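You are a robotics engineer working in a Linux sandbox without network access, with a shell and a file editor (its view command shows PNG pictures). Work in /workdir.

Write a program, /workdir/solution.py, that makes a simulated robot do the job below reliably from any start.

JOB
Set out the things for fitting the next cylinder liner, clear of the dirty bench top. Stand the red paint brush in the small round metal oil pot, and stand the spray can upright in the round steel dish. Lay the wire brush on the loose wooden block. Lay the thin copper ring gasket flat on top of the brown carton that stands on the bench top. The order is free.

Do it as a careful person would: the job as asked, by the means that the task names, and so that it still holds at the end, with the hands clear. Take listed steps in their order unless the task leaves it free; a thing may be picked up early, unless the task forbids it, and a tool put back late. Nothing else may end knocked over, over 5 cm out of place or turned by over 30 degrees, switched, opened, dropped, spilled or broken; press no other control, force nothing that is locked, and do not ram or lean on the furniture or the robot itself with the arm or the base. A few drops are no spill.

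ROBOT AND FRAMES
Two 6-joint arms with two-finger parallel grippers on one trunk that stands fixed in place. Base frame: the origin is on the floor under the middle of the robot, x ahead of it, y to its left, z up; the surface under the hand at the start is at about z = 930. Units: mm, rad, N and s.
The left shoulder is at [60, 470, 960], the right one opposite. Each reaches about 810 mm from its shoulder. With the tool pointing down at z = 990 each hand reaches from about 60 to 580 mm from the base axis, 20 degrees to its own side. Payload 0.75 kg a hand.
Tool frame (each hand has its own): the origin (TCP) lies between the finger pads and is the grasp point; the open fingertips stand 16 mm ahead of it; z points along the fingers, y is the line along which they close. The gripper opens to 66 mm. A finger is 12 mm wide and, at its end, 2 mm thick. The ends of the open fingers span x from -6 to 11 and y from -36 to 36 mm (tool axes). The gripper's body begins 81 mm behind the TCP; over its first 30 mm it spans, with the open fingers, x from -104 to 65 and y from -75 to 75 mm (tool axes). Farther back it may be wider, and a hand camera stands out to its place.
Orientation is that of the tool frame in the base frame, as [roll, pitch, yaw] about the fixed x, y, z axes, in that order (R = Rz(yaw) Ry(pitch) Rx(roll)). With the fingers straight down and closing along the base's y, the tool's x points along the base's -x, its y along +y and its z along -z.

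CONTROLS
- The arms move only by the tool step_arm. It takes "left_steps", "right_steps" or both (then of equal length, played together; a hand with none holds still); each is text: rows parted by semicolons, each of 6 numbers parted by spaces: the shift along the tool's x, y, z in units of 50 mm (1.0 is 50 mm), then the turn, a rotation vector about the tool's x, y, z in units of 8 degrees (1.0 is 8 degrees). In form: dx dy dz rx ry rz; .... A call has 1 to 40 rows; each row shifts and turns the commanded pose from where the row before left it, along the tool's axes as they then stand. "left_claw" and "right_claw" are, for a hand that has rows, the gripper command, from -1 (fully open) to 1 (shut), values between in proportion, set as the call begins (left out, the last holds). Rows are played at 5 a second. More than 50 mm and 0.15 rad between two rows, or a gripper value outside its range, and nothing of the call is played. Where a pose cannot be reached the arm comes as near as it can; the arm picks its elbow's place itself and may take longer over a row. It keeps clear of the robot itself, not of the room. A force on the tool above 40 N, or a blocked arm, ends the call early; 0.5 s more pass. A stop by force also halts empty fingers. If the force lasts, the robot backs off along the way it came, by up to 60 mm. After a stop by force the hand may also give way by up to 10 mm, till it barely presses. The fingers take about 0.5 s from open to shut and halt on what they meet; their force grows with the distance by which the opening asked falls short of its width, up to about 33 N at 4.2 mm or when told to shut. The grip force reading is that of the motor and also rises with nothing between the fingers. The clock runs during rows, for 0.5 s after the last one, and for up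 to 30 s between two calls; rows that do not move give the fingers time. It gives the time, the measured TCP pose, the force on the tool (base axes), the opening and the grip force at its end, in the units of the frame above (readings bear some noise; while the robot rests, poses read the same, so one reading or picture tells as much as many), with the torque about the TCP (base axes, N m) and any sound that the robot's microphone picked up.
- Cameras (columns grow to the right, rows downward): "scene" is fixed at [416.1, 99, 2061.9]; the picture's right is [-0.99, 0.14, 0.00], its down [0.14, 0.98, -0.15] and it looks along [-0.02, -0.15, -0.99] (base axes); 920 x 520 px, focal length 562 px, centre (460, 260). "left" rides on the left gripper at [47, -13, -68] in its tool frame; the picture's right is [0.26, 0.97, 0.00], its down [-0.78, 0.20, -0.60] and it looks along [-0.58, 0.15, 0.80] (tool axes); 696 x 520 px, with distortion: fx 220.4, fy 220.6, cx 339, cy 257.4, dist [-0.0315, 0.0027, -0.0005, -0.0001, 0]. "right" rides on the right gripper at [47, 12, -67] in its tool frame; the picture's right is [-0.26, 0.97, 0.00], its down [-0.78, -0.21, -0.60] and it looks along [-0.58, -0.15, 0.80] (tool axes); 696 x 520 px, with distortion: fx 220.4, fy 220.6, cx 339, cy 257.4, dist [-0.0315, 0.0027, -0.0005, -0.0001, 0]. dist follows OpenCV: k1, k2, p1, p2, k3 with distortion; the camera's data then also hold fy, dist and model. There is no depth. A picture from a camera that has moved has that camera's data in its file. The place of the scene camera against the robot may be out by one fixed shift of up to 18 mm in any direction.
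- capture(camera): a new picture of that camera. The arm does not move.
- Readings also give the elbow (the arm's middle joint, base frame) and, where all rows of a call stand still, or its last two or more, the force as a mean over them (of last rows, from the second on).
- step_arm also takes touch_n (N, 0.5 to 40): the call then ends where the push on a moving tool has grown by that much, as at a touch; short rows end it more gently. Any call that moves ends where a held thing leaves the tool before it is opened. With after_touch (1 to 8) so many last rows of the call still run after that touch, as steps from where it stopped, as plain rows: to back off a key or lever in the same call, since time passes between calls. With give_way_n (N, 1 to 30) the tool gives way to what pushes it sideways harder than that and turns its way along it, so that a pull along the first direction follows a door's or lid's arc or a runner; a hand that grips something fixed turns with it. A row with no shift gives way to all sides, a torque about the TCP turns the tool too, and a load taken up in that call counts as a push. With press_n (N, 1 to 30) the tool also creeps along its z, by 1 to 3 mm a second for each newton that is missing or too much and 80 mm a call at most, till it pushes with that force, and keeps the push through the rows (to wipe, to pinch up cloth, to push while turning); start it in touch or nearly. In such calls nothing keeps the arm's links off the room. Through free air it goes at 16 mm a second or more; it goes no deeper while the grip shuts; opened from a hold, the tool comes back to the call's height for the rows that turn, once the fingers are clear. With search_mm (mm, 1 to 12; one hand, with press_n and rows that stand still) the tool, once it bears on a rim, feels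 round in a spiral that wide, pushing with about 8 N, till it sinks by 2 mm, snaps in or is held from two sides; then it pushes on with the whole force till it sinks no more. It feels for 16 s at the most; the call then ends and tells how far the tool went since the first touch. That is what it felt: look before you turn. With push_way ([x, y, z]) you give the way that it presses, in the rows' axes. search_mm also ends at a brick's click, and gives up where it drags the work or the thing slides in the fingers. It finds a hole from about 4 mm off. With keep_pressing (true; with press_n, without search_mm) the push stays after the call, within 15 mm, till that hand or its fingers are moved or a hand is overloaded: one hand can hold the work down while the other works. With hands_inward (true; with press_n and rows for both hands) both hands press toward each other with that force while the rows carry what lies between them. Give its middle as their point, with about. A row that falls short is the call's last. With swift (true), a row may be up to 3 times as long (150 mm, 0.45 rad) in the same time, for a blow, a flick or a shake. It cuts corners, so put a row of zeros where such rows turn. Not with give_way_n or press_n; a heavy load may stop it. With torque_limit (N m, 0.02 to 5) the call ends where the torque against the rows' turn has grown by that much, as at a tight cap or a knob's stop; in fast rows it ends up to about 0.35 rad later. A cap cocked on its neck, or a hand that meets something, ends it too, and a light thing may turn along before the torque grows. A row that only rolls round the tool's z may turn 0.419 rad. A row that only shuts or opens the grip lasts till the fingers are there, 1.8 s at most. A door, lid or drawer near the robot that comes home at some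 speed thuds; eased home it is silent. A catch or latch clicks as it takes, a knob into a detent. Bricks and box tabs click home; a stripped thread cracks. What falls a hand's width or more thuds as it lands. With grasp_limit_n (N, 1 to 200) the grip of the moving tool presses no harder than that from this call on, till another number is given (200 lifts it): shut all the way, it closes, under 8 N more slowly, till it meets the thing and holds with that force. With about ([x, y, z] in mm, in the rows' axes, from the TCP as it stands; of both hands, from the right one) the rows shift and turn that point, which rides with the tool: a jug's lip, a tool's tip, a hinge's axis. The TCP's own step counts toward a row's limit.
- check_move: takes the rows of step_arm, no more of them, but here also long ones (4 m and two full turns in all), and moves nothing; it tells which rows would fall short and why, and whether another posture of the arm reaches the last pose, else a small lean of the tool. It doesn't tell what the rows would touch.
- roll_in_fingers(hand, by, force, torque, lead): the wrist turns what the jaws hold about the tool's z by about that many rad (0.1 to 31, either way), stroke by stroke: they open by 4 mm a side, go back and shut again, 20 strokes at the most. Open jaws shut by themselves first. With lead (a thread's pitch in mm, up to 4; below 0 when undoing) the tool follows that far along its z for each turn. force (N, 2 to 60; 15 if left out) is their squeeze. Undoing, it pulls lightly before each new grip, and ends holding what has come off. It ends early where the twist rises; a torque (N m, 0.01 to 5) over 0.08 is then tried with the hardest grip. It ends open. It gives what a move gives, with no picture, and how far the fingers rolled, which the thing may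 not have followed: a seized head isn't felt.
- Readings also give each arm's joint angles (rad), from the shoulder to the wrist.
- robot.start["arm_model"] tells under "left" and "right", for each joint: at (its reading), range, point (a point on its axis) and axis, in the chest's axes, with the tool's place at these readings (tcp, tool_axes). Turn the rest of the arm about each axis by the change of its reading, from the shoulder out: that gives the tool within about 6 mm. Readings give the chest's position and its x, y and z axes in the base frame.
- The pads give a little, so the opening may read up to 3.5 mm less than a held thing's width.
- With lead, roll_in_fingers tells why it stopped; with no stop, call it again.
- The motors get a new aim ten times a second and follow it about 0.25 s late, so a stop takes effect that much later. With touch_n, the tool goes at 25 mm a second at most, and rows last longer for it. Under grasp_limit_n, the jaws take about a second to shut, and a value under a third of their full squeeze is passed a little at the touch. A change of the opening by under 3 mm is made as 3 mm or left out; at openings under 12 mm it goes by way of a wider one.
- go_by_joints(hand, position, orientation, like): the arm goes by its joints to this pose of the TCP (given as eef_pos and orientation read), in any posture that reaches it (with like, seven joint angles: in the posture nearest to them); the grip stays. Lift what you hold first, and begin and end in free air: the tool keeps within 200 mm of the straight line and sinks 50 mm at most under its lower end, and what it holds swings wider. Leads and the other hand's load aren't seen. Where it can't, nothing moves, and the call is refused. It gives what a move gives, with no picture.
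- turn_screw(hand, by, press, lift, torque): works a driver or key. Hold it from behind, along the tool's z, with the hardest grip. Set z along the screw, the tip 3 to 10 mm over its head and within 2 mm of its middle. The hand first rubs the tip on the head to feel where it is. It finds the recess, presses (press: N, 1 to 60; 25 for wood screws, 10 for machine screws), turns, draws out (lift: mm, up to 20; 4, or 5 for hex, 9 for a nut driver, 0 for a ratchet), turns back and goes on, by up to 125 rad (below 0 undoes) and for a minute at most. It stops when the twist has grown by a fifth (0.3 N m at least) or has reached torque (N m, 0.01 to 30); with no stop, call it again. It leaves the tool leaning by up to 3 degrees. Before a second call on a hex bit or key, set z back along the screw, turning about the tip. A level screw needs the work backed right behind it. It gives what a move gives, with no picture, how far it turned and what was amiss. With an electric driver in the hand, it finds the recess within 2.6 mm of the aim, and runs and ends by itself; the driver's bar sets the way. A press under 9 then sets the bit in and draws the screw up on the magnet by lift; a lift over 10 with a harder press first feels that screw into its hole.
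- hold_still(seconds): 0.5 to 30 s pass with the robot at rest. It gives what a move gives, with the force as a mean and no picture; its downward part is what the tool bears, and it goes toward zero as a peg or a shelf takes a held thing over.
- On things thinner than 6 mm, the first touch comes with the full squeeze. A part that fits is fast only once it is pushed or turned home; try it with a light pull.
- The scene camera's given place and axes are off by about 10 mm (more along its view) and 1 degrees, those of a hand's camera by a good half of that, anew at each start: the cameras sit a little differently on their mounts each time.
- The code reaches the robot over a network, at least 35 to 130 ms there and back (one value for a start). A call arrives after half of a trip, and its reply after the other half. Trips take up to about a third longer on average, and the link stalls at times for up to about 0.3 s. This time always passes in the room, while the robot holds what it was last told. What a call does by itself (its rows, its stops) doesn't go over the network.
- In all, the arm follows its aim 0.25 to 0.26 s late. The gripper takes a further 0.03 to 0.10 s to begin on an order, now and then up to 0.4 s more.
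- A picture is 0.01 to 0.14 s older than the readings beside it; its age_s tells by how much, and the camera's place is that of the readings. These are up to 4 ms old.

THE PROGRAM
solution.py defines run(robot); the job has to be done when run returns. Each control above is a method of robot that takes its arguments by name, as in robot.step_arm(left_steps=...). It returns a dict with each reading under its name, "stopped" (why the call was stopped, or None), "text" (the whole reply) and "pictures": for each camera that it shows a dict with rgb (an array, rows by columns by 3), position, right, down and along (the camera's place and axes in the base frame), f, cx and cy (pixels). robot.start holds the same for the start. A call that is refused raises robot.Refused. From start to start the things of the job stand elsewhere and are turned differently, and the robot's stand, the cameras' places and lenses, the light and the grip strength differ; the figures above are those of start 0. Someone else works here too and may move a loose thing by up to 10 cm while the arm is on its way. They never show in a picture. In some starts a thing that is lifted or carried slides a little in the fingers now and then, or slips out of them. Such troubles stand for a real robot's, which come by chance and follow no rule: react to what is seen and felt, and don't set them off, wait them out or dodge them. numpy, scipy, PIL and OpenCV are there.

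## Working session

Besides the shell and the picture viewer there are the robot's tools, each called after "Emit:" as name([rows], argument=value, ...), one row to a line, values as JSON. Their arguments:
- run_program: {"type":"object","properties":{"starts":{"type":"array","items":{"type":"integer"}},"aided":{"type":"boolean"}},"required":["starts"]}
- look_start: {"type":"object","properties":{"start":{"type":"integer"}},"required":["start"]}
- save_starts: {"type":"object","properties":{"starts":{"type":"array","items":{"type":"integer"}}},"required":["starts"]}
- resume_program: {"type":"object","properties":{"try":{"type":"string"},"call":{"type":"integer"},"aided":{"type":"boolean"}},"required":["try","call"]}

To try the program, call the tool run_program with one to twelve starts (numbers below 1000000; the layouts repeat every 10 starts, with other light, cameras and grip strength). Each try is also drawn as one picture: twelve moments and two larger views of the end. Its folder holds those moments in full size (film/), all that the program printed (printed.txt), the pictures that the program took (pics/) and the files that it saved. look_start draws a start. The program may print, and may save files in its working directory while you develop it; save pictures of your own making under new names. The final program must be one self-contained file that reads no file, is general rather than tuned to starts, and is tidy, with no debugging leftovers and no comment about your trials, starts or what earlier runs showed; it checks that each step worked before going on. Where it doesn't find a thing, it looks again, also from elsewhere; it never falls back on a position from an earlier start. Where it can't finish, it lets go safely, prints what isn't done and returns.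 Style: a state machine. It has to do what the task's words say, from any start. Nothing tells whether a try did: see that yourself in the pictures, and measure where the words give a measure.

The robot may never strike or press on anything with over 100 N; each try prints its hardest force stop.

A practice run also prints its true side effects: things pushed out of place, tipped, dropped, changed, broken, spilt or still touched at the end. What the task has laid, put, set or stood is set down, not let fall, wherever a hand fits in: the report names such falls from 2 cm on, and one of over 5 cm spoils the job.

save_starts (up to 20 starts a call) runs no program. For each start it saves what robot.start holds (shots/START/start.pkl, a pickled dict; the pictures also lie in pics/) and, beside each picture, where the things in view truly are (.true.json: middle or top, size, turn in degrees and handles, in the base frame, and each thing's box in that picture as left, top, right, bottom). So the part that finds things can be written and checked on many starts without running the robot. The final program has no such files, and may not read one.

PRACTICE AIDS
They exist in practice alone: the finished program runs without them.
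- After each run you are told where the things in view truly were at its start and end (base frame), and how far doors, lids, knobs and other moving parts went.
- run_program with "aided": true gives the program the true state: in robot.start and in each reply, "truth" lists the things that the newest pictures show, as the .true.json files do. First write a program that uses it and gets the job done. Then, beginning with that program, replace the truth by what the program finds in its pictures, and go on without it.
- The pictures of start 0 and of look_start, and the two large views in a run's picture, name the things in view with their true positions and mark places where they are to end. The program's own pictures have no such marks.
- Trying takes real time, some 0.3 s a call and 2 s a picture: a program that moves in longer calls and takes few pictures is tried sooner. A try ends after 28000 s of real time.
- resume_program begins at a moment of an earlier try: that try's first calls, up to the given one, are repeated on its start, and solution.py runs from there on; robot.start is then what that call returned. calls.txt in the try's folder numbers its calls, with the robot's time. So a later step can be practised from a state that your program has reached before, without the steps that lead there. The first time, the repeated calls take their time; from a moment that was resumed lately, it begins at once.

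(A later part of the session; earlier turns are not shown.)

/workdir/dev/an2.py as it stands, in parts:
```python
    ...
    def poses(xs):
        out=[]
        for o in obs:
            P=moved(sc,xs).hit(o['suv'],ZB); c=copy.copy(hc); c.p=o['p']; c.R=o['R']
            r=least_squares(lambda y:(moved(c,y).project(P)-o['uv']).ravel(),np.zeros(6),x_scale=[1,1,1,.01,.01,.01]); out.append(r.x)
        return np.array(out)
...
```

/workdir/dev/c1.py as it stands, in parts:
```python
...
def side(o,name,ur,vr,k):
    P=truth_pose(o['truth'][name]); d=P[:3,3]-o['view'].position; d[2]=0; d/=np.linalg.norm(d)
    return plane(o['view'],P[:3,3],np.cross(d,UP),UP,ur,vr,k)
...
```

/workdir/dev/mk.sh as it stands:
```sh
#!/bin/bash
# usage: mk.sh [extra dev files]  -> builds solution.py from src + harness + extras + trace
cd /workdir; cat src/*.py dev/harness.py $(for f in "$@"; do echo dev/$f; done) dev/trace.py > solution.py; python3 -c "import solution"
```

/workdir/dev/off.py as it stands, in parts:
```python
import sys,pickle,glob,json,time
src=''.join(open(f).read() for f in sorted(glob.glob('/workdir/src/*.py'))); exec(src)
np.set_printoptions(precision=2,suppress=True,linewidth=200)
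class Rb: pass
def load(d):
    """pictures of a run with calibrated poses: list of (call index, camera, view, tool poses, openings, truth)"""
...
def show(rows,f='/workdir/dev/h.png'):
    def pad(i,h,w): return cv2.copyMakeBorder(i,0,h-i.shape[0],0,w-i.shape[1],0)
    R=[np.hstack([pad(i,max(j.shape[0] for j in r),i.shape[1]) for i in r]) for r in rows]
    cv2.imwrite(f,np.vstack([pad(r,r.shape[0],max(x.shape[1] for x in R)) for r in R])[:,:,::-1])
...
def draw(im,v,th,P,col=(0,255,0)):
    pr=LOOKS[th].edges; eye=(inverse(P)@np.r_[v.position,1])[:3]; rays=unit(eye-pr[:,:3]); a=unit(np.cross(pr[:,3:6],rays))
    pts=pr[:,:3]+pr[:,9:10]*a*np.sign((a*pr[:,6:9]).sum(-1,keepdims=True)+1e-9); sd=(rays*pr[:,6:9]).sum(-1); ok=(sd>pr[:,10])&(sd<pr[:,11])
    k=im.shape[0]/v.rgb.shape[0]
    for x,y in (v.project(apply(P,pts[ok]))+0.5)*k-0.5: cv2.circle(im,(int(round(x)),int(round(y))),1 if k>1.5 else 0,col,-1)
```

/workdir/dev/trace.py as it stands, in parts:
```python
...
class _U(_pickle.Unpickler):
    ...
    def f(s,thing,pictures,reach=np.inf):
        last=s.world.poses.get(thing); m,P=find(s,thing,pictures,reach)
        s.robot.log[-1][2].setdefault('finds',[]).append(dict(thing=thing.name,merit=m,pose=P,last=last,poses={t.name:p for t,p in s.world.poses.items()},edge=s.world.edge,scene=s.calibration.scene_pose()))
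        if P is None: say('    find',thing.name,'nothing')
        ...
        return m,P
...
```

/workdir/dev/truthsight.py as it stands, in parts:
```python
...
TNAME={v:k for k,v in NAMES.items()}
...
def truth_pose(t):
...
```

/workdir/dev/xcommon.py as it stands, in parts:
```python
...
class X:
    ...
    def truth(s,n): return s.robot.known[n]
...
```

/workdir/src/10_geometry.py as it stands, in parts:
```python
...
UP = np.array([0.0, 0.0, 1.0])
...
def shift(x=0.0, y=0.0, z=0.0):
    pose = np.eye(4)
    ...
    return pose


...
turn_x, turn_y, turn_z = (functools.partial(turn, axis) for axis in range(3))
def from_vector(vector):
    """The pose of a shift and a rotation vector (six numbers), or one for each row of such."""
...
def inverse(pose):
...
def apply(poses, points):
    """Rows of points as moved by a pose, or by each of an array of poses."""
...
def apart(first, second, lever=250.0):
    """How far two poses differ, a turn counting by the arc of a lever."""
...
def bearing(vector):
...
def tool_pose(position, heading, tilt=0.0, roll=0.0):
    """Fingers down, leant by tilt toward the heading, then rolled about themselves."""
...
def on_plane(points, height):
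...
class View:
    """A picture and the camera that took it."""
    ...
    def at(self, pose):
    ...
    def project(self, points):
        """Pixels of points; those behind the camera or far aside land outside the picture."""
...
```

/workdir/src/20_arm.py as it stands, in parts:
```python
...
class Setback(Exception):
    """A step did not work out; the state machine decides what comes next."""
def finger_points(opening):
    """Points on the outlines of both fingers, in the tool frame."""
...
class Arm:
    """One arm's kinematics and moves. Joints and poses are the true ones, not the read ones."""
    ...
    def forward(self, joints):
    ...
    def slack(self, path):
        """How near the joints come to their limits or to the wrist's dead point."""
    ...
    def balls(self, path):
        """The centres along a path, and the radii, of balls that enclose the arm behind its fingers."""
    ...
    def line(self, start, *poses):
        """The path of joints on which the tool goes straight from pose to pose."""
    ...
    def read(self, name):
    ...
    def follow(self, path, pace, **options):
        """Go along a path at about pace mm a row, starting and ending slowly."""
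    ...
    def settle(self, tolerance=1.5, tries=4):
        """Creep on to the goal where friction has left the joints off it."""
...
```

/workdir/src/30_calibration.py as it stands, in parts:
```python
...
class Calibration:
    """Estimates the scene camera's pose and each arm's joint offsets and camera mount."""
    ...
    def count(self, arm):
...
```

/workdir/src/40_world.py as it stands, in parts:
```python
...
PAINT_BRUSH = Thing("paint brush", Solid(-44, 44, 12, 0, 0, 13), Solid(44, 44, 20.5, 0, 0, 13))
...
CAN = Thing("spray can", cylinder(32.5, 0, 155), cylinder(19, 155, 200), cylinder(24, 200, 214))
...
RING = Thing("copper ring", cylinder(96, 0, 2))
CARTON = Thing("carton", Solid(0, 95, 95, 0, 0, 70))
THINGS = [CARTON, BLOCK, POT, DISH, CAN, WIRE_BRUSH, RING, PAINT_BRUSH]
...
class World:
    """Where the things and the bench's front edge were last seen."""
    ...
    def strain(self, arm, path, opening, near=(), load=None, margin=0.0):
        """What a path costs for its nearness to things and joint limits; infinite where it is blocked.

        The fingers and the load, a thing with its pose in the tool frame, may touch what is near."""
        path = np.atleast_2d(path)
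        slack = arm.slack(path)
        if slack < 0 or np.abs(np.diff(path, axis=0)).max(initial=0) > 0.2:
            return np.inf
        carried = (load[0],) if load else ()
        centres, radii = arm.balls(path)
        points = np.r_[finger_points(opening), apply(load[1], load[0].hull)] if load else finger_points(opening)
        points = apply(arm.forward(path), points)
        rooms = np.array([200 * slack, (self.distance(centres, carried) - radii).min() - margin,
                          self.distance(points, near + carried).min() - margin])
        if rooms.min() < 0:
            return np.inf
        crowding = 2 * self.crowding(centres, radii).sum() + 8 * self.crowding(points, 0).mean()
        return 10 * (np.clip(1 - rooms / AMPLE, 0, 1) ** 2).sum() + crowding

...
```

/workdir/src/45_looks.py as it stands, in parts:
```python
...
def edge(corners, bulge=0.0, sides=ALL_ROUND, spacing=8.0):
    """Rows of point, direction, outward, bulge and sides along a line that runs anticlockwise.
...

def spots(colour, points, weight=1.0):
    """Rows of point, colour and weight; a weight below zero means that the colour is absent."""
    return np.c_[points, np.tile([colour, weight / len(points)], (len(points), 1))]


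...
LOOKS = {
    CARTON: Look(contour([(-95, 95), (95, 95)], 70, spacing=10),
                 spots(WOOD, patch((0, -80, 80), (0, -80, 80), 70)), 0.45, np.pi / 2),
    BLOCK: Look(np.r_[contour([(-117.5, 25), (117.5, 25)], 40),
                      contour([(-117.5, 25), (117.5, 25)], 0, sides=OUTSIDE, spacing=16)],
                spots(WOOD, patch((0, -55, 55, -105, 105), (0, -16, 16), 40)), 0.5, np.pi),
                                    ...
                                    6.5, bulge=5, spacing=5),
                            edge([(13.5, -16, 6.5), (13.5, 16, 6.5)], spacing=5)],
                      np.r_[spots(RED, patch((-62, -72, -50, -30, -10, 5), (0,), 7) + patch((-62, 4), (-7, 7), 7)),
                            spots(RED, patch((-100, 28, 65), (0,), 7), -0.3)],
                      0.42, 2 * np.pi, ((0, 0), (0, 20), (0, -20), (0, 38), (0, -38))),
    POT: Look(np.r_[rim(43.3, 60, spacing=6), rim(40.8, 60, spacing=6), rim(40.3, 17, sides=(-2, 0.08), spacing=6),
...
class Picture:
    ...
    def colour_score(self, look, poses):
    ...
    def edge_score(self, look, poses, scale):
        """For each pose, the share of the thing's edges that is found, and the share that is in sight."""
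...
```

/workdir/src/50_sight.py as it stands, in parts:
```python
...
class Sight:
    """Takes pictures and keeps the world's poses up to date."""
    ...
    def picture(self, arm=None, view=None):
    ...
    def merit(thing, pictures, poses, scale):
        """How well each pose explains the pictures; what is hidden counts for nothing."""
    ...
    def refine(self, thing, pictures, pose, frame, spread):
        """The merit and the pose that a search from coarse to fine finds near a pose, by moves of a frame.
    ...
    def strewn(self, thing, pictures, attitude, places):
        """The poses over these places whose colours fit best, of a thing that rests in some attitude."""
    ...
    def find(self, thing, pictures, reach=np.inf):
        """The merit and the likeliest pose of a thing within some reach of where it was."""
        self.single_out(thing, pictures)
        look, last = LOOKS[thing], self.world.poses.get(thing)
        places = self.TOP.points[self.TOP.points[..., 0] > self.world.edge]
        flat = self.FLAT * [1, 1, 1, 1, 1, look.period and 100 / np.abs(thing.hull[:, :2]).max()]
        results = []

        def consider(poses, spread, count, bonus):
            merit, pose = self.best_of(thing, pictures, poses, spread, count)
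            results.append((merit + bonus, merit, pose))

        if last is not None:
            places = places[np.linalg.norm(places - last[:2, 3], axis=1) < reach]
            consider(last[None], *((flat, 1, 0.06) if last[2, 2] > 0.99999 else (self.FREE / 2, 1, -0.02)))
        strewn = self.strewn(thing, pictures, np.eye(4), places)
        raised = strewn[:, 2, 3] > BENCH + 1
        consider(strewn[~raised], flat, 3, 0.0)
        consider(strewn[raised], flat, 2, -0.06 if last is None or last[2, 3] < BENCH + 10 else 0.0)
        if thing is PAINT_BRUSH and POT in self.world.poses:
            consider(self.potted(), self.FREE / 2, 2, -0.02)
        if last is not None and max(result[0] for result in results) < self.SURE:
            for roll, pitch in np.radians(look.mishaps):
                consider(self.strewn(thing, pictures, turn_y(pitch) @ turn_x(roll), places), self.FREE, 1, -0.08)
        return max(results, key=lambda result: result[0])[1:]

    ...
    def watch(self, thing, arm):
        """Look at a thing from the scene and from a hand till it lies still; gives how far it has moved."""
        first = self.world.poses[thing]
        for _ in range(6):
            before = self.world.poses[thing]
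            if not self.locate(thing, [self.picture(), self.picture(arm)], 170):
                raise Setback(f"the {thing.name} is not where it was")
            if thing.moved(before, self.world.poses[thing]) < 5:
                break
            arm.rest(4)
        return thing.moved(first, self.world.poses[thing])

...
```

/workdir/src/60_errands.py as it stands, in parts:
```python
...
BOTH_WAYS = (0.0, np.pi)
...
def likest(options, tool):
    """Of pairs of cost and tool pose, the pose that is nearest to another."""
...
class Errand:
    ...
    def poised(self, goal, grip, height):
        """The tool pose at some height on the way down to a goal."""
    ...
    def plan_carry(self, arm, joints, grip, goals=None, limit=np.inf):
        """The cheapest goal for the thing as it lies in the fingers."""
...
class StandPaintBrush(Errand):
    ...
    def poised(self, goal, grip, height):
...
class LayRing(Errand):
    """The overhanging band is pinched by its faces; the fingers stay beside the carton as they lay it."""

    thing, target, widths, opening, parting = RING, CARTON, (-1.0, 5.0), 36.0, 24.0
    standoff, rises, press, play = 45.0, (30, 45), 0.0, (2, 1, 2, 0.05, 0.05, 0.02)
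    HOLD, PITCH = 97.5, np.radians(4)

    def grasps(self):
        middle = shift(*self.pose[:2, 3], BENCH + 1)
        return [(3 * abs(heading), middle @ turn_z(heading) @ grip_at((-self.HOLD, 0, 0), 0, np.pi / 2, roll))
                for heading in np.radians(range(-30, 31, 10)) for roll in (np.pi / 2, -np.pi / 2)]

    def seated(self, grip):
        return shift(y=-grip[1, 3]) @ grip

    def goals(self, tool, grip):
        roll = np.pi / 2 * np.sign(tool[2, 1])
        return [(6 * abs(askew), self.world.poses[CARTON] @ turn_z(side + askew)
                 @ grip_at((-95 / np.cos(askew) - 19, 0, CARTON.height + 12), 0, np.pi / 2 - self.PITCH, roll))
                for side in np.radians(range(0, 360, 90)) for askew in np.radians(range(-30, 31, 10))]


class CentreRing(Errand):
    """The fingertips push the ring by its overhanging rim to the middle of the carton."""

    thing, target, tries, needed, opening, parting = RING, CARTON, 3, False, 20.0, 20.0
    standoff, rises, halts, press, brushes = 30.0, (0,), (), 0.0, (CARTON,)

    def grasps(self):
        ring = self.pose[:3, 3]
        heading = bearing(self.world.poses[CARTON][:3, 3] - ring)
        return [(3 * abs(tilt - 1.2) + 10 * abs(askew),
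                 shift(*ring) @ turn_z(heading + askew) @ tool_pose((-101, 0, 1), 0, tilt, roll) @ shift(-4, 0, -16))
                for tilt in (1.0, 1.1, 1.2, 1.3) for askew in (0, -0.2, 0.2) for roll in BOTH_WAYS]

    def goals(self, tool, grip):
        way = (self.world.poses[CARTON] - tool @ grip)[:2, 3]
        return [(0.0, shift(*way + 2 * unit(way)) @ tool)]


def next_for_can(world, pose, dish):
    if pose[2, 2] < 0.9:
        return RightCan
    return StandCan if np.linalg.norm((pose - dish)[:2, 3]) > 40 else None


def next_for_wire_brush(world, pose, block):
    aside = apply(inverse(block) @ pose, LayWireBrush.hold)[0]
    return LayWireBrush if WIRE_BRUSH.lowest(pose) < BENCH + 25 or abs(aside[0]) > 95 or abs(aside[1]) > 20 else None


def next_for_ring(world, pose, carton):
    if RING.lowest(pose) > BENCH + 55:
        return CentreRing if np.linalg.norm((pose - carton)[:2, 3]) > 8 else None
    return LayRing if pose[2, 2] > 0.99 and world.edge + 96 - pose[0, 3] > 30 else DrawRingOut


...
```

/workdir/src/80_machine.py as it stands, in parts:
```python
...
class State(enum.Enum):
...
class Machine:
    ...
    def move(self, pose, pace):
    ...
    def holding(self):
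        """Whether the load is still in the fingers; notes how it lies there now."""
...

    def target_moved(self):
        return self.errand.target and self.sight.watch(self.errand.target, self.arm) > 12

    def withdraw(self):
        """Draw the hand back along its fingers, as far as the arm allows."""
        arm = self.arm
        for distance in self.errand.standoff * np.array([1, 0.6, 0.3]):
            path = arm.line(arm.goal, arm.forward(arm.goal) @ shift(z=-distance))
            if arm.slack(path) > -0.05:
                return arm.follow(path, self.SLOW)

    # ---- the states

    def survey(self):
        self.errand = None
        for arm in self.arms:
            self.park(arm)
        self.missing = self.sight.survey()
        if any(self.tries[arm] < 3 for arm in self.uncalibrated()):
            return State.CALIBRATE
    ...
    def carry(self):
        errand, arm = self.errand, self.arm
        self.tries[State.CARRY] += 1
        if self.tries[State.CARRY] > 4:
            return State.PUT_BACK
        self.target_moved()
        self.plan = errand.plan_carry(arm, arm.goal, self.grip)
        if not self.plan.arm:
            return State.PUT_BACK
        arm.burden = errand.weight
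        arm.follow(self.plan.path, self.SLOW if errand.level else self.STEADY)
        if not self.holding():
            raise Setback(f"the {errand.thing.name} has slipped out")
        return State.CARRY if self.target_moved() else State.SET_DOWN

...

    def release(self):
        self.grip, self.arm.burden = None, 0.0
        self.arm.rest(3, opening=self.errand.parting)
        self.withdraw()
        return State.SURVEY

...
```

```bash
cd /workdir && python3 - <<'EOF'
import json
T=json.load(open('/workdir/shots/3/pics/000_scene.true.json'))
print({k:(v if k!='things' else len(v)) for k,v in T.items()})
for t in T['things']:
    if t['name'] in('paint brush','oil pot','copper gasket','liner seals box'): print(t)
EOF
ls runs/014_start3; ls runs/014_start3/film
```

```text
{'time_s': 0.0, 'things': 16}
{'name': 'paint brush', 'centre': [290.0, -91.0, 937.0], 'size': [176.0, 41.0, 13.0], 'yaw': 107.0, 'tilt': 0, 'foot_top_z': [930.0, 943.0], 'handles': [[305.0, -140.0, 936.0]], 'box': [335, 227, 438, 265]}
{'name': 'oil pot', 'centre': [476.0, -23.0, 960.0], 'size': [88.0, 88.0, 60.0], 'yaw': -61.0, 'tilt': 0, 'foot_top_z': [930.0, 990.0], 'box': [387, 323, 442, 383]}
{'name': 'copper gasket', 'centre': [309.0, 154.0, 931.0], 'size': [192.0, 192.0, 2.0], 'yaw': 10.0, 'tilt': 0, 'foot_top_z': [930.0, 932.0], 'box': [470, 219, 580, 323]}
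{'name': 'liner seals box', 'centre': [540.0, 150.0, 965.0], 'size': [190.0, 190.0, 70.0], 'yaw': -90.0, 'tilt': 0, 'foot_top_z': [930.0, 1000.0], 'box': [456, 334, 583, 467]}
cal.pkl
calls.txt
film
film.png
log.pkl
notes.txt
pics
printed.txt
snaps.pkl
solution.py
00_0s.png
01_62s.png
02_151s.png
03_216s.png
04_281s.png
05_355s.png
06_406s.png
07_497s.png
08_522s.png
09_529s.png
10_549s.png
11_570s.png
```

```bash
cd /workdir && cat > dev/ih1.py <<'EOF'
exec(open('/workdir/dev/off.py').read())
rows=[]
for run in sys.argv[2:]:
    d=glob.glob('/workdir/runs/'+run+'*')[0]; L=pickle.load(open(d+'/log.pkl','rb'))
    for i,(n,k,r) in enumerate(L):
        if 'in_hand' in r and r['in_hand']['thing']==sys.argv[1]:
            cam=k['camera']; j=max(j for j in range(i) if L[j][0]=='capture' and L[j][1]['camera']==cam)
            rows.append([np.asarray(L[x][2]['pictures'][cam]['rgb'],np.uint8)[40:460,120:560] for x in(j,i)]); print(run,j,i)
rows=[sum(rows[a:a+2],[]) for a in range(0,len(rows),2)]
show([[(255*(im/255)**0.7).astype(np.uint8) for im in r] for r in rows])
EOF
python3 dev/ih1.py "paint brush" 014_start3 014_start4
```

```text
014_start3 174 178
014_start3 203 206
014_start3 247 250
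014_start4 237 241
```

View /workdir/dev/h.png

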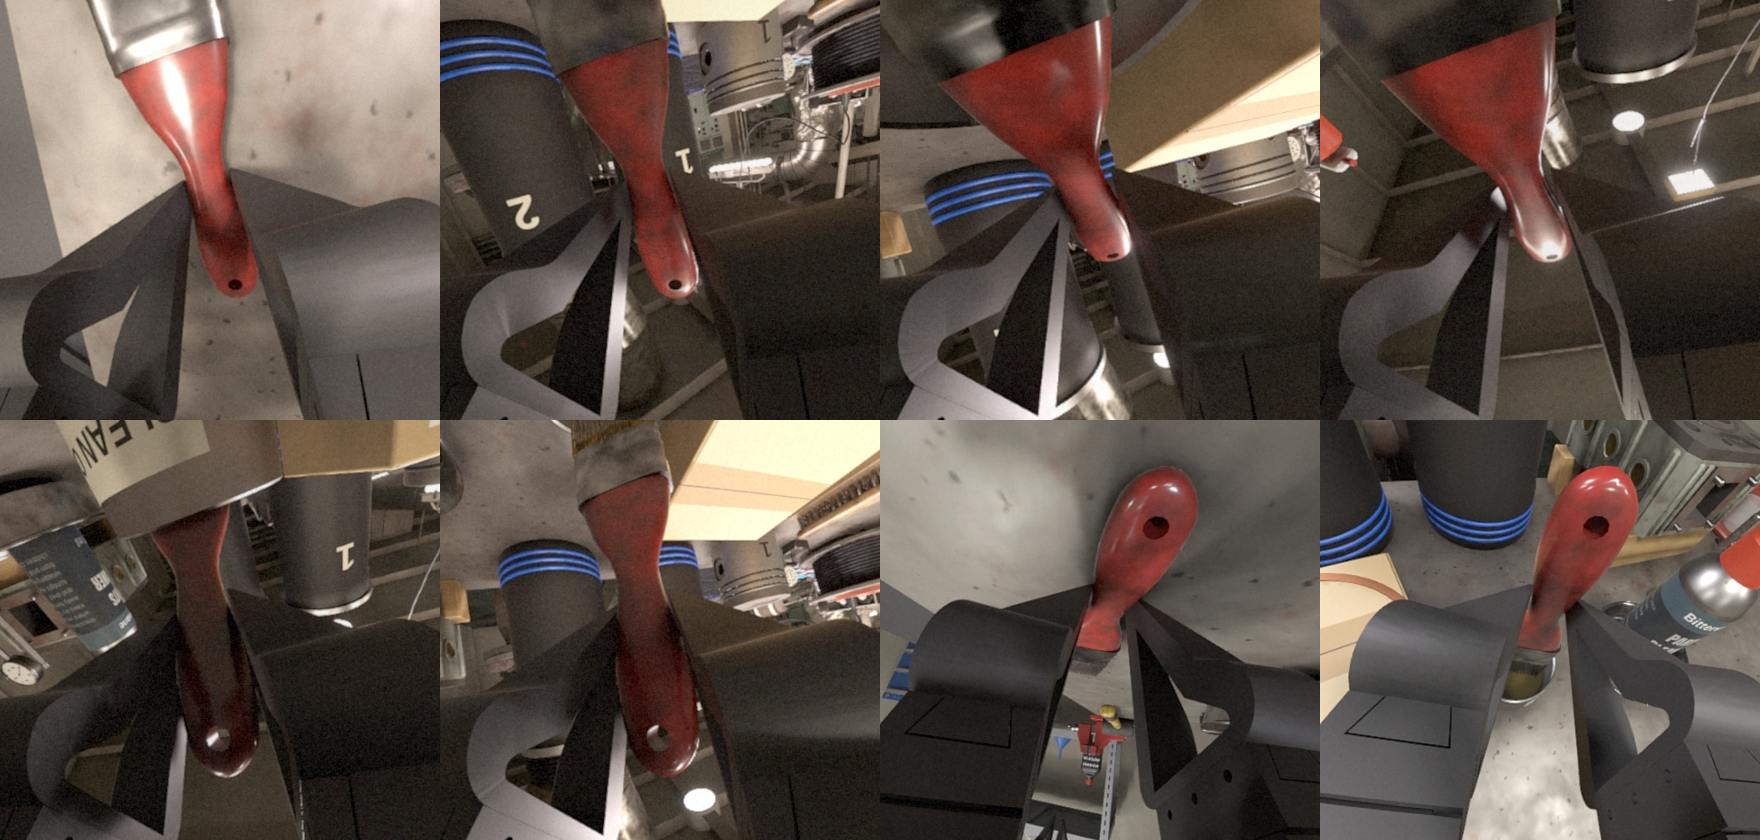

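```bash
cd /workdir && cat >> dev/off.py <<'EOF'
def held(run,name):
    """pairs of hand views (after closing, after the carry) in the tool frame, with the record of in_hand"""
    d=glob.glob('/workdir/runs/'+run+'*')[0]; L=pickle.load(open(d+'/log.pkl','rb')); C=pickle.load(open(d+'/cal.pkl','rb')); out=[]
    for i,(n,k,r) in enumerate(L):
        if 'in_hand' in r and r['in_hand']['thing']==name:
            cam=k['camera']; j=max(j for j in range(i) if L[j][0]=='capture' and L[j][1]['camera']==cam)
            off,mount,lens=C['arms'][cam]; V=[View(L[x][2]['pictures'][cam]).at(from_vector(mount)@lens) for x in(j,i)]
            known={}
            for e in L[:i+1]:
                for t in e[2].get('truth',[]) or []: known[t['name']]=t
            out.append(dict(r['in_hand'],A=V[0],B=V[1],i=i,run=run,cam=cam,mark=r['mark'],truth=known,w=[e[2][cam+'_grip_width'] for e in L[:i] if cam+'_grip_width' in e[2]][-1]))
    return out
EOF
cat > dev/ih2.py <<'EOF'
exec(open('/workdir/dev/off.py').read())
ims=[]
for run in sys.argv[1:]:
    for h in held(run,'paint brush'):
        if h['mark'][1]!='StandPaintBrush': continue
        for v in (h['A'],h['B']):
            im=cv2.resize((255*(v.rgb/255)**0.7).astype(np.uint8),None,fx=2,fy=2,interpolation=cv2.INTER_CUBIC); draw(im,v,PAINT_BRUSH,h['before']); ims.append(im[0:800,340:940])
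        print(h['before'].round(2))
show([ims[:4]])
EOF
python3 dev/ih2.py 014_start3 014_start4
```

```text
[[ 0.97  0.    0.26 32.2 ]
 [ 0.   -1.    0.   -0.02]
 [ 0.26 -0.   -0.97 25.22]
 [ 0.    0.    0.    1.  ]]
[[ -0.86   0.    -0.5  -18.54]
 [ -0.     1.     0.    -0.01]
 [  0.5    0.    -0.86  33.27]
 [  0.     0.     0.     1.  ]]
```

View /workdir/dev/h.png

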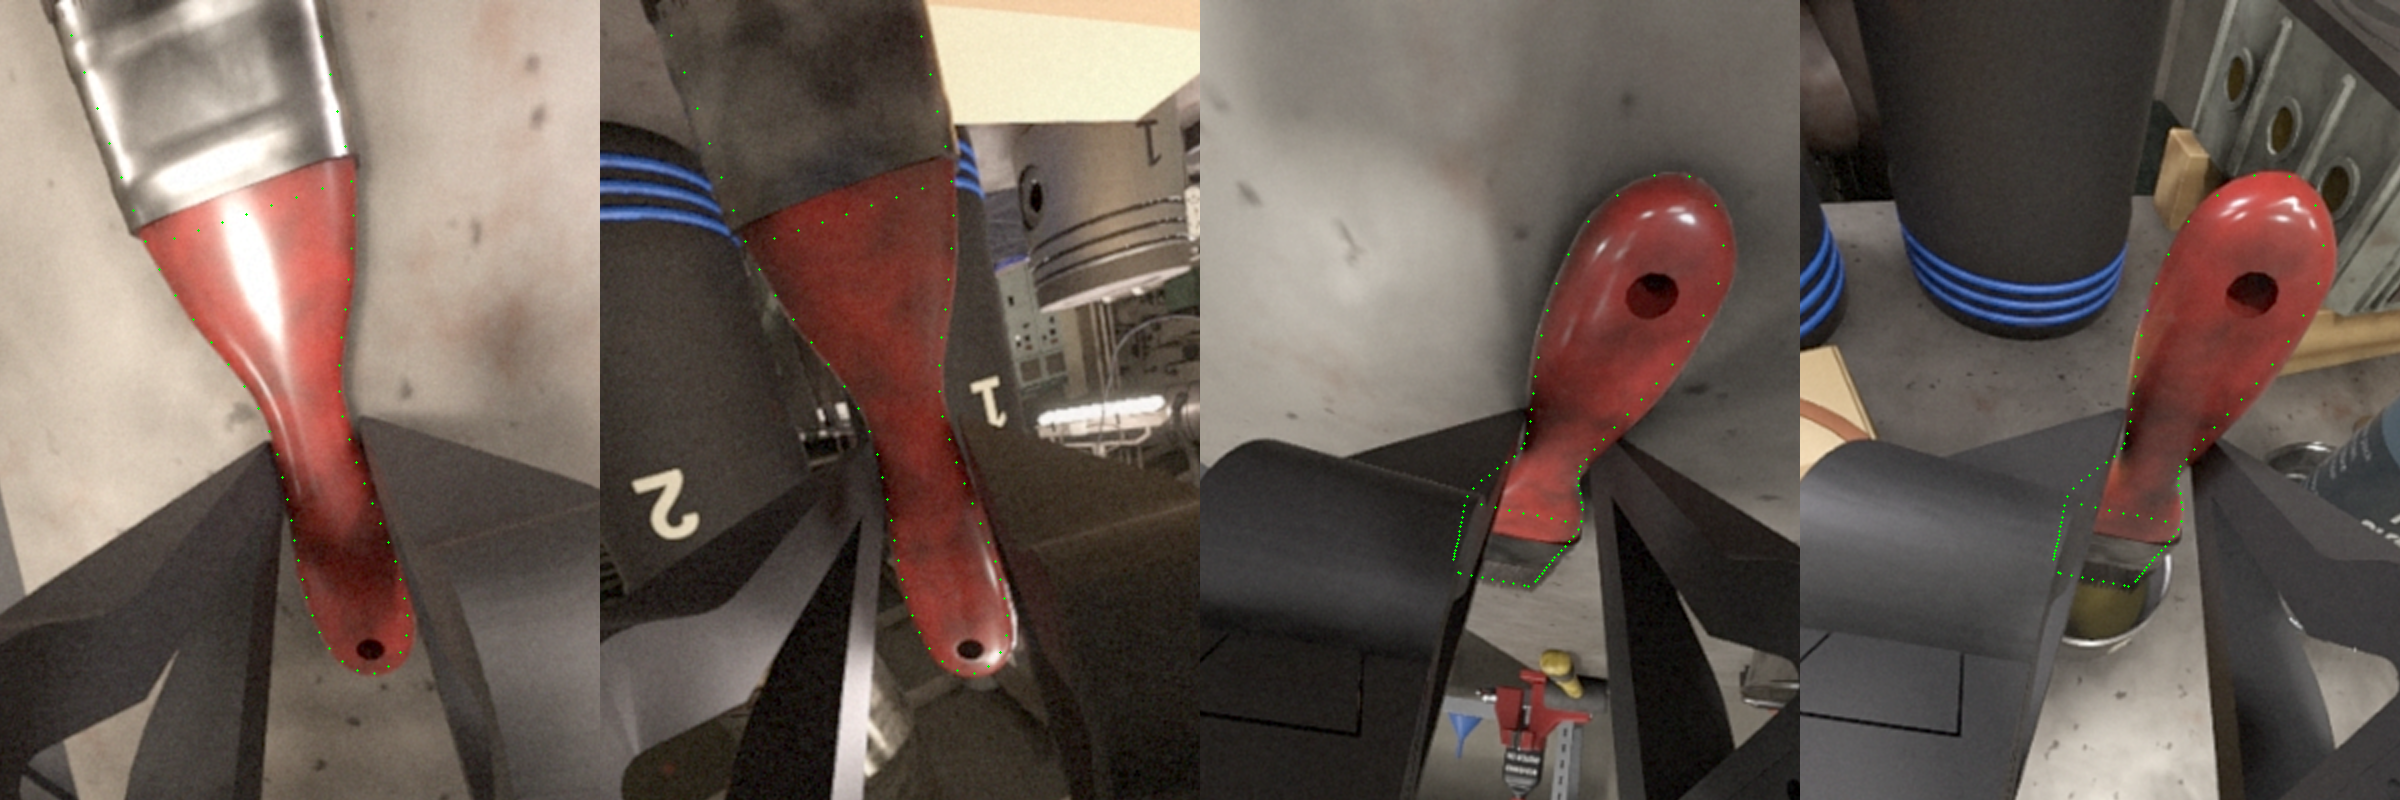

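```bash
cd /workdir && cat >> dev/off.py <<'EOF'
BYNAME={t.name:t for t in THINGS}
class Replay:
    """the sight as it stood at a call of a logged run"""
    def __init__(s,run):
        d=glob.glob('/workdir/runs/'+run+'*')[0]; s.L=L=pickle.load(open(d+'/log.pkl','rb')); s.C=C=pickle.load(open(d+'/cal.pkl','rb'))
        s.r=r=Rb(); r.start=L[0][2]; s.arms={k:Arm(r,k) for k in('left','right')}
        for k,a in s.arms.items(): a.offsets,a.mount,a.lens=C['arms'][k]
        s.w=World(); s.cal=Calibration(r,list(s.arms.values())); s.cal.given=C['scene']; s.S=Sight(r,list(s.arms.values()),s.cal,s.w)
        s.caps=[i for i,e in enumerate(L) if e[0]=='capture']; s.done=0
    def goto(s,i):
        for a in s.arms.values(): a.reading=[e[2] for e in s.L[:i+1] if 'left_joint angles' in e[2]][-1]
        s.truth={}
        for e in s.L[:i+1]:
            for t in e[2].get('truth',[]) or []: s.truth[t['name']]=t
        rec=s.L[i][2]; f=(rec.get('finds') or [rec.get('in_hand')])[0]
        if f: s.w.poses={BYNAME[k]:v for k,v in f['poses'].items()}; s.w.edge=f.get('edge',s.w.edge)
    def pic(s,i):
        cam=s.L[i][1]['camera']; s.r.capture=lambda camera:s.L[i][2]
        return s.S.picture(s.arms.get(cam))
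    def pics(s,i):
        if not s.done:
            s.done=1
            for j in s.caps:
                if s.L[j][2]['mark'][0] in('calibrate','survey') and j<50: s.goto(j); s.pic(j)
        s.goto(i); cam=s.L[i][1]['camera']
        return [s.pic(i)] if cam=='scene' else [s.pic(i-1),s.pic(i)]
    def desc(s,th,P):
        t=s.truth.get(TNAME[th]); c=apply(P,[0,0,(199 if th is CAN else th.height)/2])[0]
        return '%s %s yaw %d tilt %d'%(th.name,c.round().astype(int).tolist(),np.degrees(bearing(P[:,0])),np.degrees(np.arccos(min(P[2,2],1))))+(' ERR %s true yaw %s tilt %s'%((c-t['centre']).round().astype(int).tolist(),t['yaw'],t['tilt']) if t else '')
    def view(s,pics,th,poses,k=2,half=170):
        ims=[]
        for p in pics:
            im=cv2.resize((255*(p.view.rgb/255)**0.7).astype(np.uint8),None,fx=k,fy=k,interpolation=cv2.INTER_CUBIC)
            hid=cv2.resize((p.robot.heights>0).astype(np.uint8),None,fx=k,fy=k,interpolation=0); cv2.drawContours(im,cv2.findContours(hid,1,1)[0],-1,(0,128,255),1)
            for P,c in zip(poses,[(0,255,0),(255,0,255),(255,255,0)]): draw(im,p.view,th,P,c)
            if p.view.focal[0]>400:
                x,y=np.clip(p.view.project(poses[0][:3,3]),half,[920-half,520-half]).astype(int); im=im[(y-half)*k:(y+half)*k,(x-half)*k:(x+half)*k]
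            ims.append(im)
        return ims
EOF
cat > dev/r1.py <<'EOF'
exec(open('/workdir/dev/off.py').read())
R=Replay(sys.argv[1]); i=int(sys.argv[2]); pics=R.pics(i); f=R.L[i][2]['finds'][int(sys.argv[3]) if len(sys.argv)>3 else 0]; th=BYNAME[f['thing']]
R.w.poses={BYNAME[k]:v for k,v in f['poses'].items()}
bo=R.S.best_of
def b(*a):
    r=bo(*a)
    if r[1] is not None: print('  %.2f'%r[0],len(a[2]),R.desc(th,r[1]))
    return r
R.S.best_of=b
m,P=R.S.find(th,pics,170 if len(pics)>1 else np.inf); print(m,R.desc(th,P)); poses=[P]
if R.truth:
    T=truth_pose(R.truth[TNAME[th]]); poses.append(T); print('true',[(np.round(p.edge_score(LOOKS[th],T[None],1),2).ravel(),p.colour_score(LOOKS[th],T[None]).round(2)) for p in pics],R.S.refine(th,pics,T,T,R.S.FLAT/2)[0])
print('found',[(np.round(p.edge_score(LOOKS[th],P[None],1),2).ravel(),p.colour_score(LOOKS[th],P[None]).round(2)) for p in pics])
show([R.view(pics,th,poses)])
EOF
python3 dev/r1.py 014_start3 77
```

```text
  0.16 1 wire brush [419, 566, 964] yaw -33 tilt 88 ERR [-6, -23, 14] true yaw -37.0 tilt 0
  0.03 2382 wire brush [427, 586, 950] yaw -37 tilt 0 ERR [2, -3, 0] true yaw -37.0 tilt 0
  -0.26 118 wire brush [439, 362, 990] yaw -22 tilt 0 ERR [14, -227, 40] true yaw -37.0 tilt 0
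0.16138452308400447 wire brush [419, 566, 964] yaw -33 tilt 88 ERR [-6, -23, 14] true yaw -37.0 tilt 0
true [(array([0.07, 0.17]), array([0.17])), (array([0.1, 0.4]), array([0.15]))] 0.03356285307307425
found [(array([0.03, 0.18]), array([0.32])), (array([0.19, 0.41]), array([0.82]))]
```

View /workdir/dev/h.png

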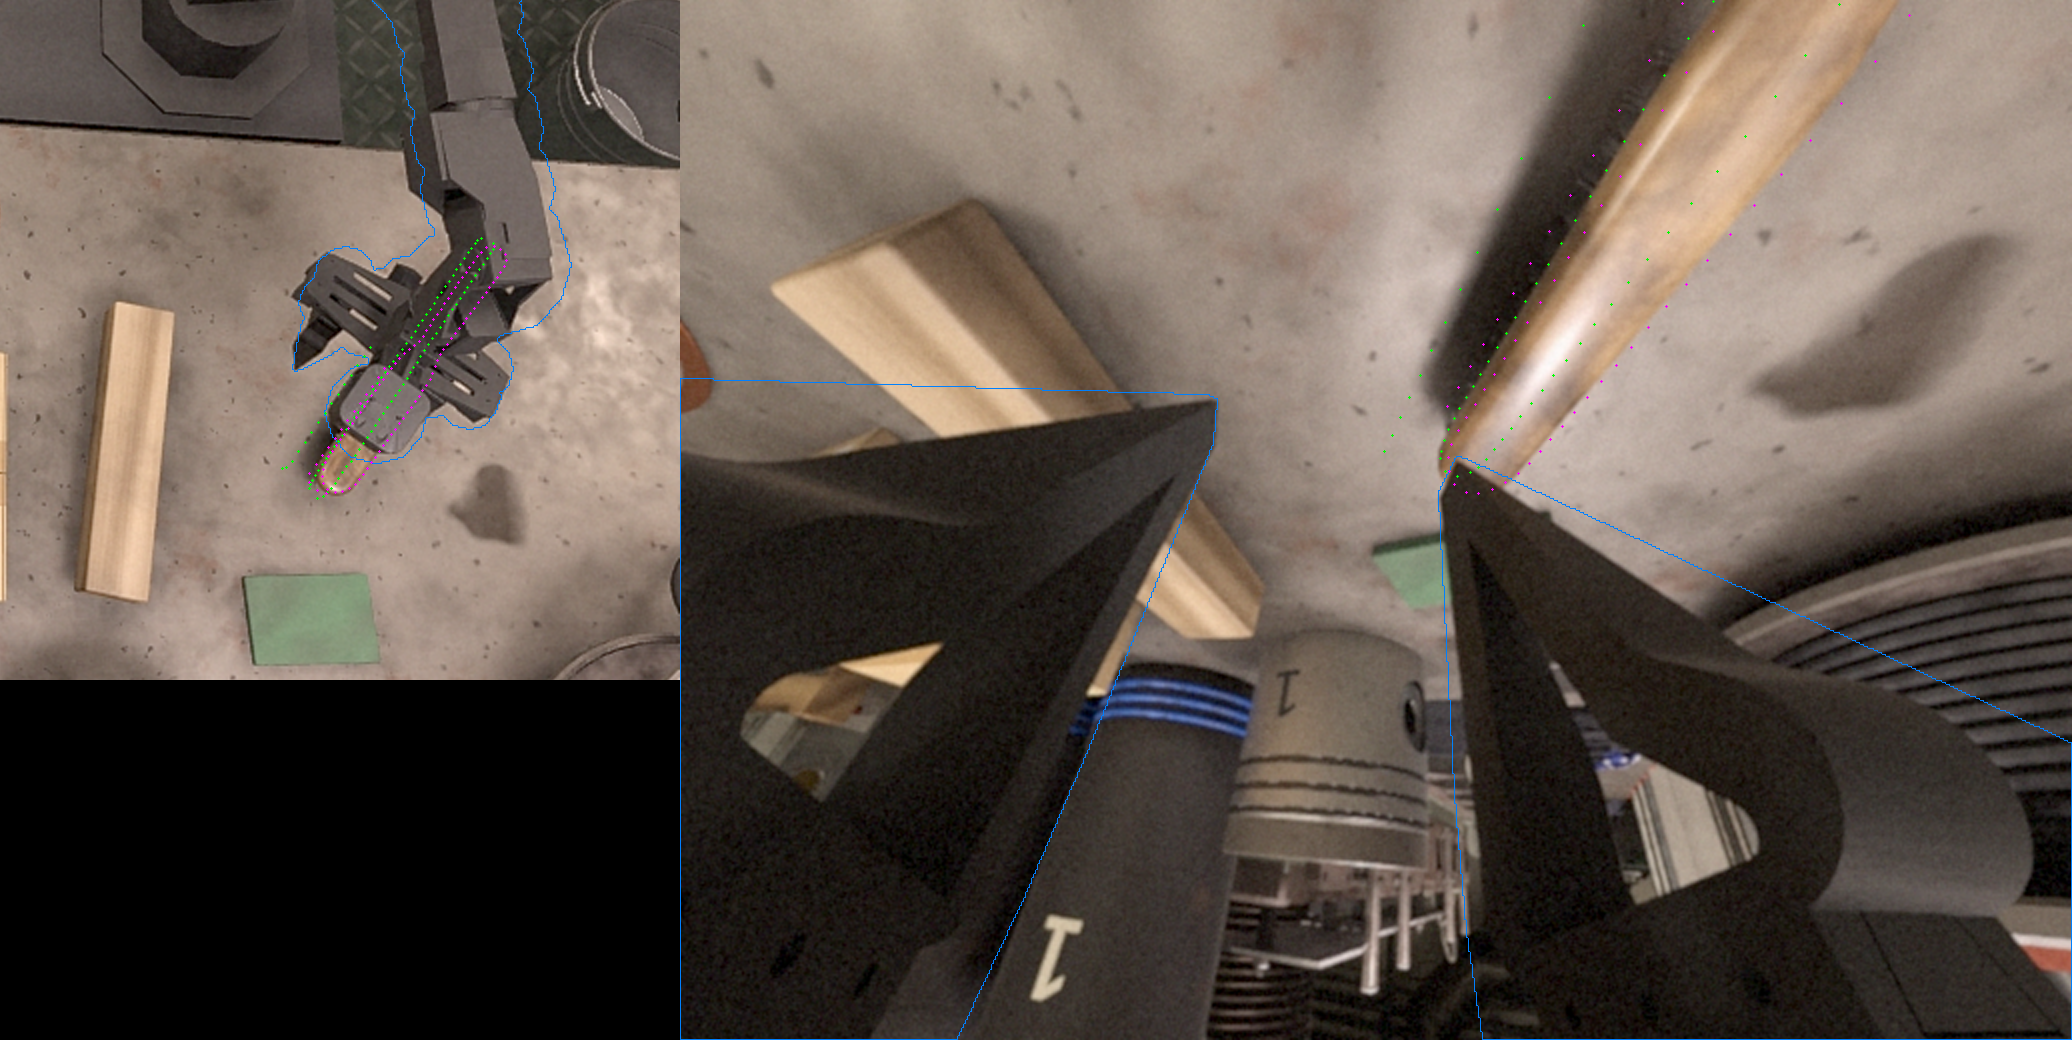

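```bash
cd /workdir && python3 - <<'EOF'
def sub(p,pairs):
    p='/workdir/src/'+p; s=open(p).read()
    for a,b in pairs:
        if isinstance(a,tuple): a=s[s.index(a[0]):s.index(a[1])]
        assert s.count(a)==1,(p,a,s.count(a)); s=s.replace(a,b)
    open(p,'w').write(s)
open('/workdir/dev/ed.py','w').write('''def sub(p,pairs):
    p='/workdir/src/'+p; s=open(p).read()
    for a,b in pairs:
        if isinstance(a,tuple): a=s[s.index(a[0]):s.index(a[1],s.index(a[0])) if a[1] else None]
        assert s.count(a)==1,(p,a,s.count(a)); s=s.replace(a,b)
    open(p,'w').write(s)
''')
sub('45_looks.py',[
('def spots(colour','''def on_faces(lines, heights):
    """Edges that are drawn on the underside and on the top of a flat thing."""
    faces = []
    for height, outward in zip(heights, (-UP, UP)):
        face = np.concatenate([edge(on_plane(line, height), sides=(0.1, 2.0), spacing=2.5) for line in lines])
        face[:, 6:9] = outward
        faces.append(face)
    return np.concatenate(faces)


def spots(colour'''),
('edge([(13.5, -16, 6.5), (13.5, 16, 6.5)], spacing=5)],','on_faces([[(13.5, -15), (13.5, 15)]], (0.5, 12.5))],'),
('((0, 0), (0, 20), (0, -20)','((0, 20), (0, -20)'),
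])
sub('50_sight.py',[
(("        if last is not None:\n            places = places","        strewn = self.strewn("),'''        if last is not None:
            places = places[np.linalg.norm(places - last[:2, 3], axis=1) < reach]
            consider(last[None], *((flat, 1, 0.06) if last[2, 2] > 0.99999 else (self.FREE / 2, 1, -0.02)))
            unmoved = self.merit(thing, pictures, last[None], 1)[0]
            results.append((unmoved + results[0][0] - results[0][1] + 0.015, unmoved, last))
'''),
("        if last is not None and max(result[0] for result in results) < self.SURE:\n","        if last is not None and reach == np.inf and max(result[0] for result in results) < self.SURE:\n            places = places[np.linalg.norm(places - last[:2, 3], axis=1) < 400]\n"),
('''gives how far it has moved."""''','''gives how far it has moved.

        That is infinite if the thing is gone."""'''),
('''                raise Setback(f"the {thing.name} is not where it was")\n''','''                return np.inf\n'''),
])
sub('60_errands.py',[
("RING, CARTON, (-1.0, 5.0), 36.0, 24.0","RING, CARTON, (-1.0, 5.0), 36.0, 52.0"),
(("class CentreRing","def next_for_can"),'''class CentreRing(Errand):
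    """From beside the carton, the fingertips push the ring's overhanging rim in till it is nearly flush."""

    thing, target, tries, needed, opening, parting = RING, CARTON, 3, False, 20.0, 20.0
    standoff, rises, halts, press, brushes = 45.0, (0,), (), 0.0, (CARTON,)
    GAP = 3.0

    def __init__(self, world):
        super().__init__(world)
        sides = world.poses[CARTON] @ turn_z(np.radians([0, 90, 180, 270]))
        self.side = min(sides, key=lambda side: (inverse(side) @ self.pose)[0, 3])

    def reach(self, tool):
        """How far inward the fingertips stand, in the frame of the side."""
        return apply(inverse(self.side) @ tool, finger_points(self.opening)[[0, 4]])[:, 0].max()

    def grasps(self):
        x, y, _ = (inverse(self.side) @ self.pose)[:3, 3]
        tools = [(2 * abs(tilt - 0.15) + 2 * abs(lean),
                  self.side @ shift(0, y, CARTON.height - 7) @ turn_x(lean) @ tool_pose((0, 0, 0), 0, tilt, roll) @ shift(z=-16))
                 for tilt in (-0.3, -0.1, 0.15, 0.4) for lean in (0, -0.25, 0.25) for roll in BOTH_WAYS]
        return [(cost, shift(*(x - 106 - self.reach(tool)) * self.side[:3, 0]) @ tool) for cost, tool in tools]

    def goals(self, tool, grip):
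        return [(0.0, shift(*(-95 - self.GAP - self.reach(tool)) * self.side[:3, 0]) @ tool)]


'''),
("        return CentreRing if np.linalg.norm((pose - carton)[:2, 3]) > 8 else None","        return CentreRing if np.abs((inverse(carton) @ pose)[:2, 3]).max() > 9 else None"),
])
sub('80_machine.py',[
(("    def target_moved(self):","    # ---- the states"),'''    def withdraw(self):
        """Draw the hand back along its fingers, as far as the arm has room."""
        errand, arm = self.errand, self.arm
        for distance in errand.standoff * np.array([1, 0.6, 0.3]):
            path = arm.line(arm.goal, arm.forward(arm.goal) @ shift(z=-distance))
            centres, radii = arm.balls(path)
            rooms = (self.world.distance(centres) - radii).min(1)
            if arm.slack(path) > -0.05 and rooms.min() > min(rooms[0], 0) - 3:
                return arm.follow(path, self.SLOW)

'''),
(("        self.target_moved()\n","    def release(self):"),'''        if errand.target and self.sight.watch(errand.target, arm) == np.inf:
            return State.PUT_BACK
        self.plan, planned = errand.plan_carry(arm, arm.goal, self.grip), self.grip
        if not self.plan.arm:
            return State.PUT_BACK
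        arm.burden = errand.weight
        arm.follow(self.plan.path, self.SLOW if errand.level else self.STEADY)
        self.check_hold()
        moved = self.sight.watch(errand.target, arm) if errand.target and errand.widths else 0
        return State.SET_DOWN if max(moved, apart(planned, self.grip, 100)) < 15 else State.CARRY

    def set_down(self):
        errand, arm = self.errand, self.arm
        goal = likest(errand.goals(arm.pose, self.grip), self.plan.tool)
        for height in errand.halts:
            self.move(errand.poised(goal, self.grip, height), self.SLOW)
            arm.settle(2.0, tries=3)
        if errand.halts:
            self.check_hold()
        try:
            self.move(errand.poised(goal, self.grip, -errand.press), self.CREEP)
        except Setback:
            if apart(arm.pose, goal, 0) > 8:
                raise
        self.world.poses[errand.thing] = goal @ self.grip
        return State.RELEASE

'''),
("    def withdraw(self):",'''    def check_hold(self):
        if not self.holding():
            raise Setback(f"the {self.errand.thing.name} has slipped out")

    def withdraw(self):'''),
])
EOF
python3 - <<'EOF'
exec(open('/workdir/dev/off.py').read())
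print(finger_points(20)[:7])
EOF
```

```text
[[-1. 10. 16.]
 [-1. 12. 16.]
 [ 4. 10. 16.]
 [ 4. 12. 16.]
 [ 9. 10. 16.]
 [ 9. 12. 16.]
 [-4. 10.  4.]]
```

```bash
cd /workdir && dev/mk.sh && cat > dev/sm.sh <<'EOF'
#!/bin/bash
# brief of runs: sm.sh 015
for d in /workdir/runs/$1*; do echo "#### $(basename $d)"; grep -v -E '^ +[0-9]+ [lr] ' $d/notes.txt | awk '/== choose/{f=1} f' | awk '/^== approach/{printf "%s%s/%s(%s) ", "\n", $4,$5,$3; next} /^== (search|recover|put_back|calibrate)/{printf "[%s %s] ", $2,$3; next} /SETBACK|GONE|Traceback|Error/{printf "{%s} ", substr($0,1,90); next} /find m/{ if ($5>12 || $3<0.0) printf "\n      %s", substr($0,5,135); next} /^cpu/{print "\n" $0}'; done
EOF
chmod +x dev/sm.sh
```

```text
(no output)
```

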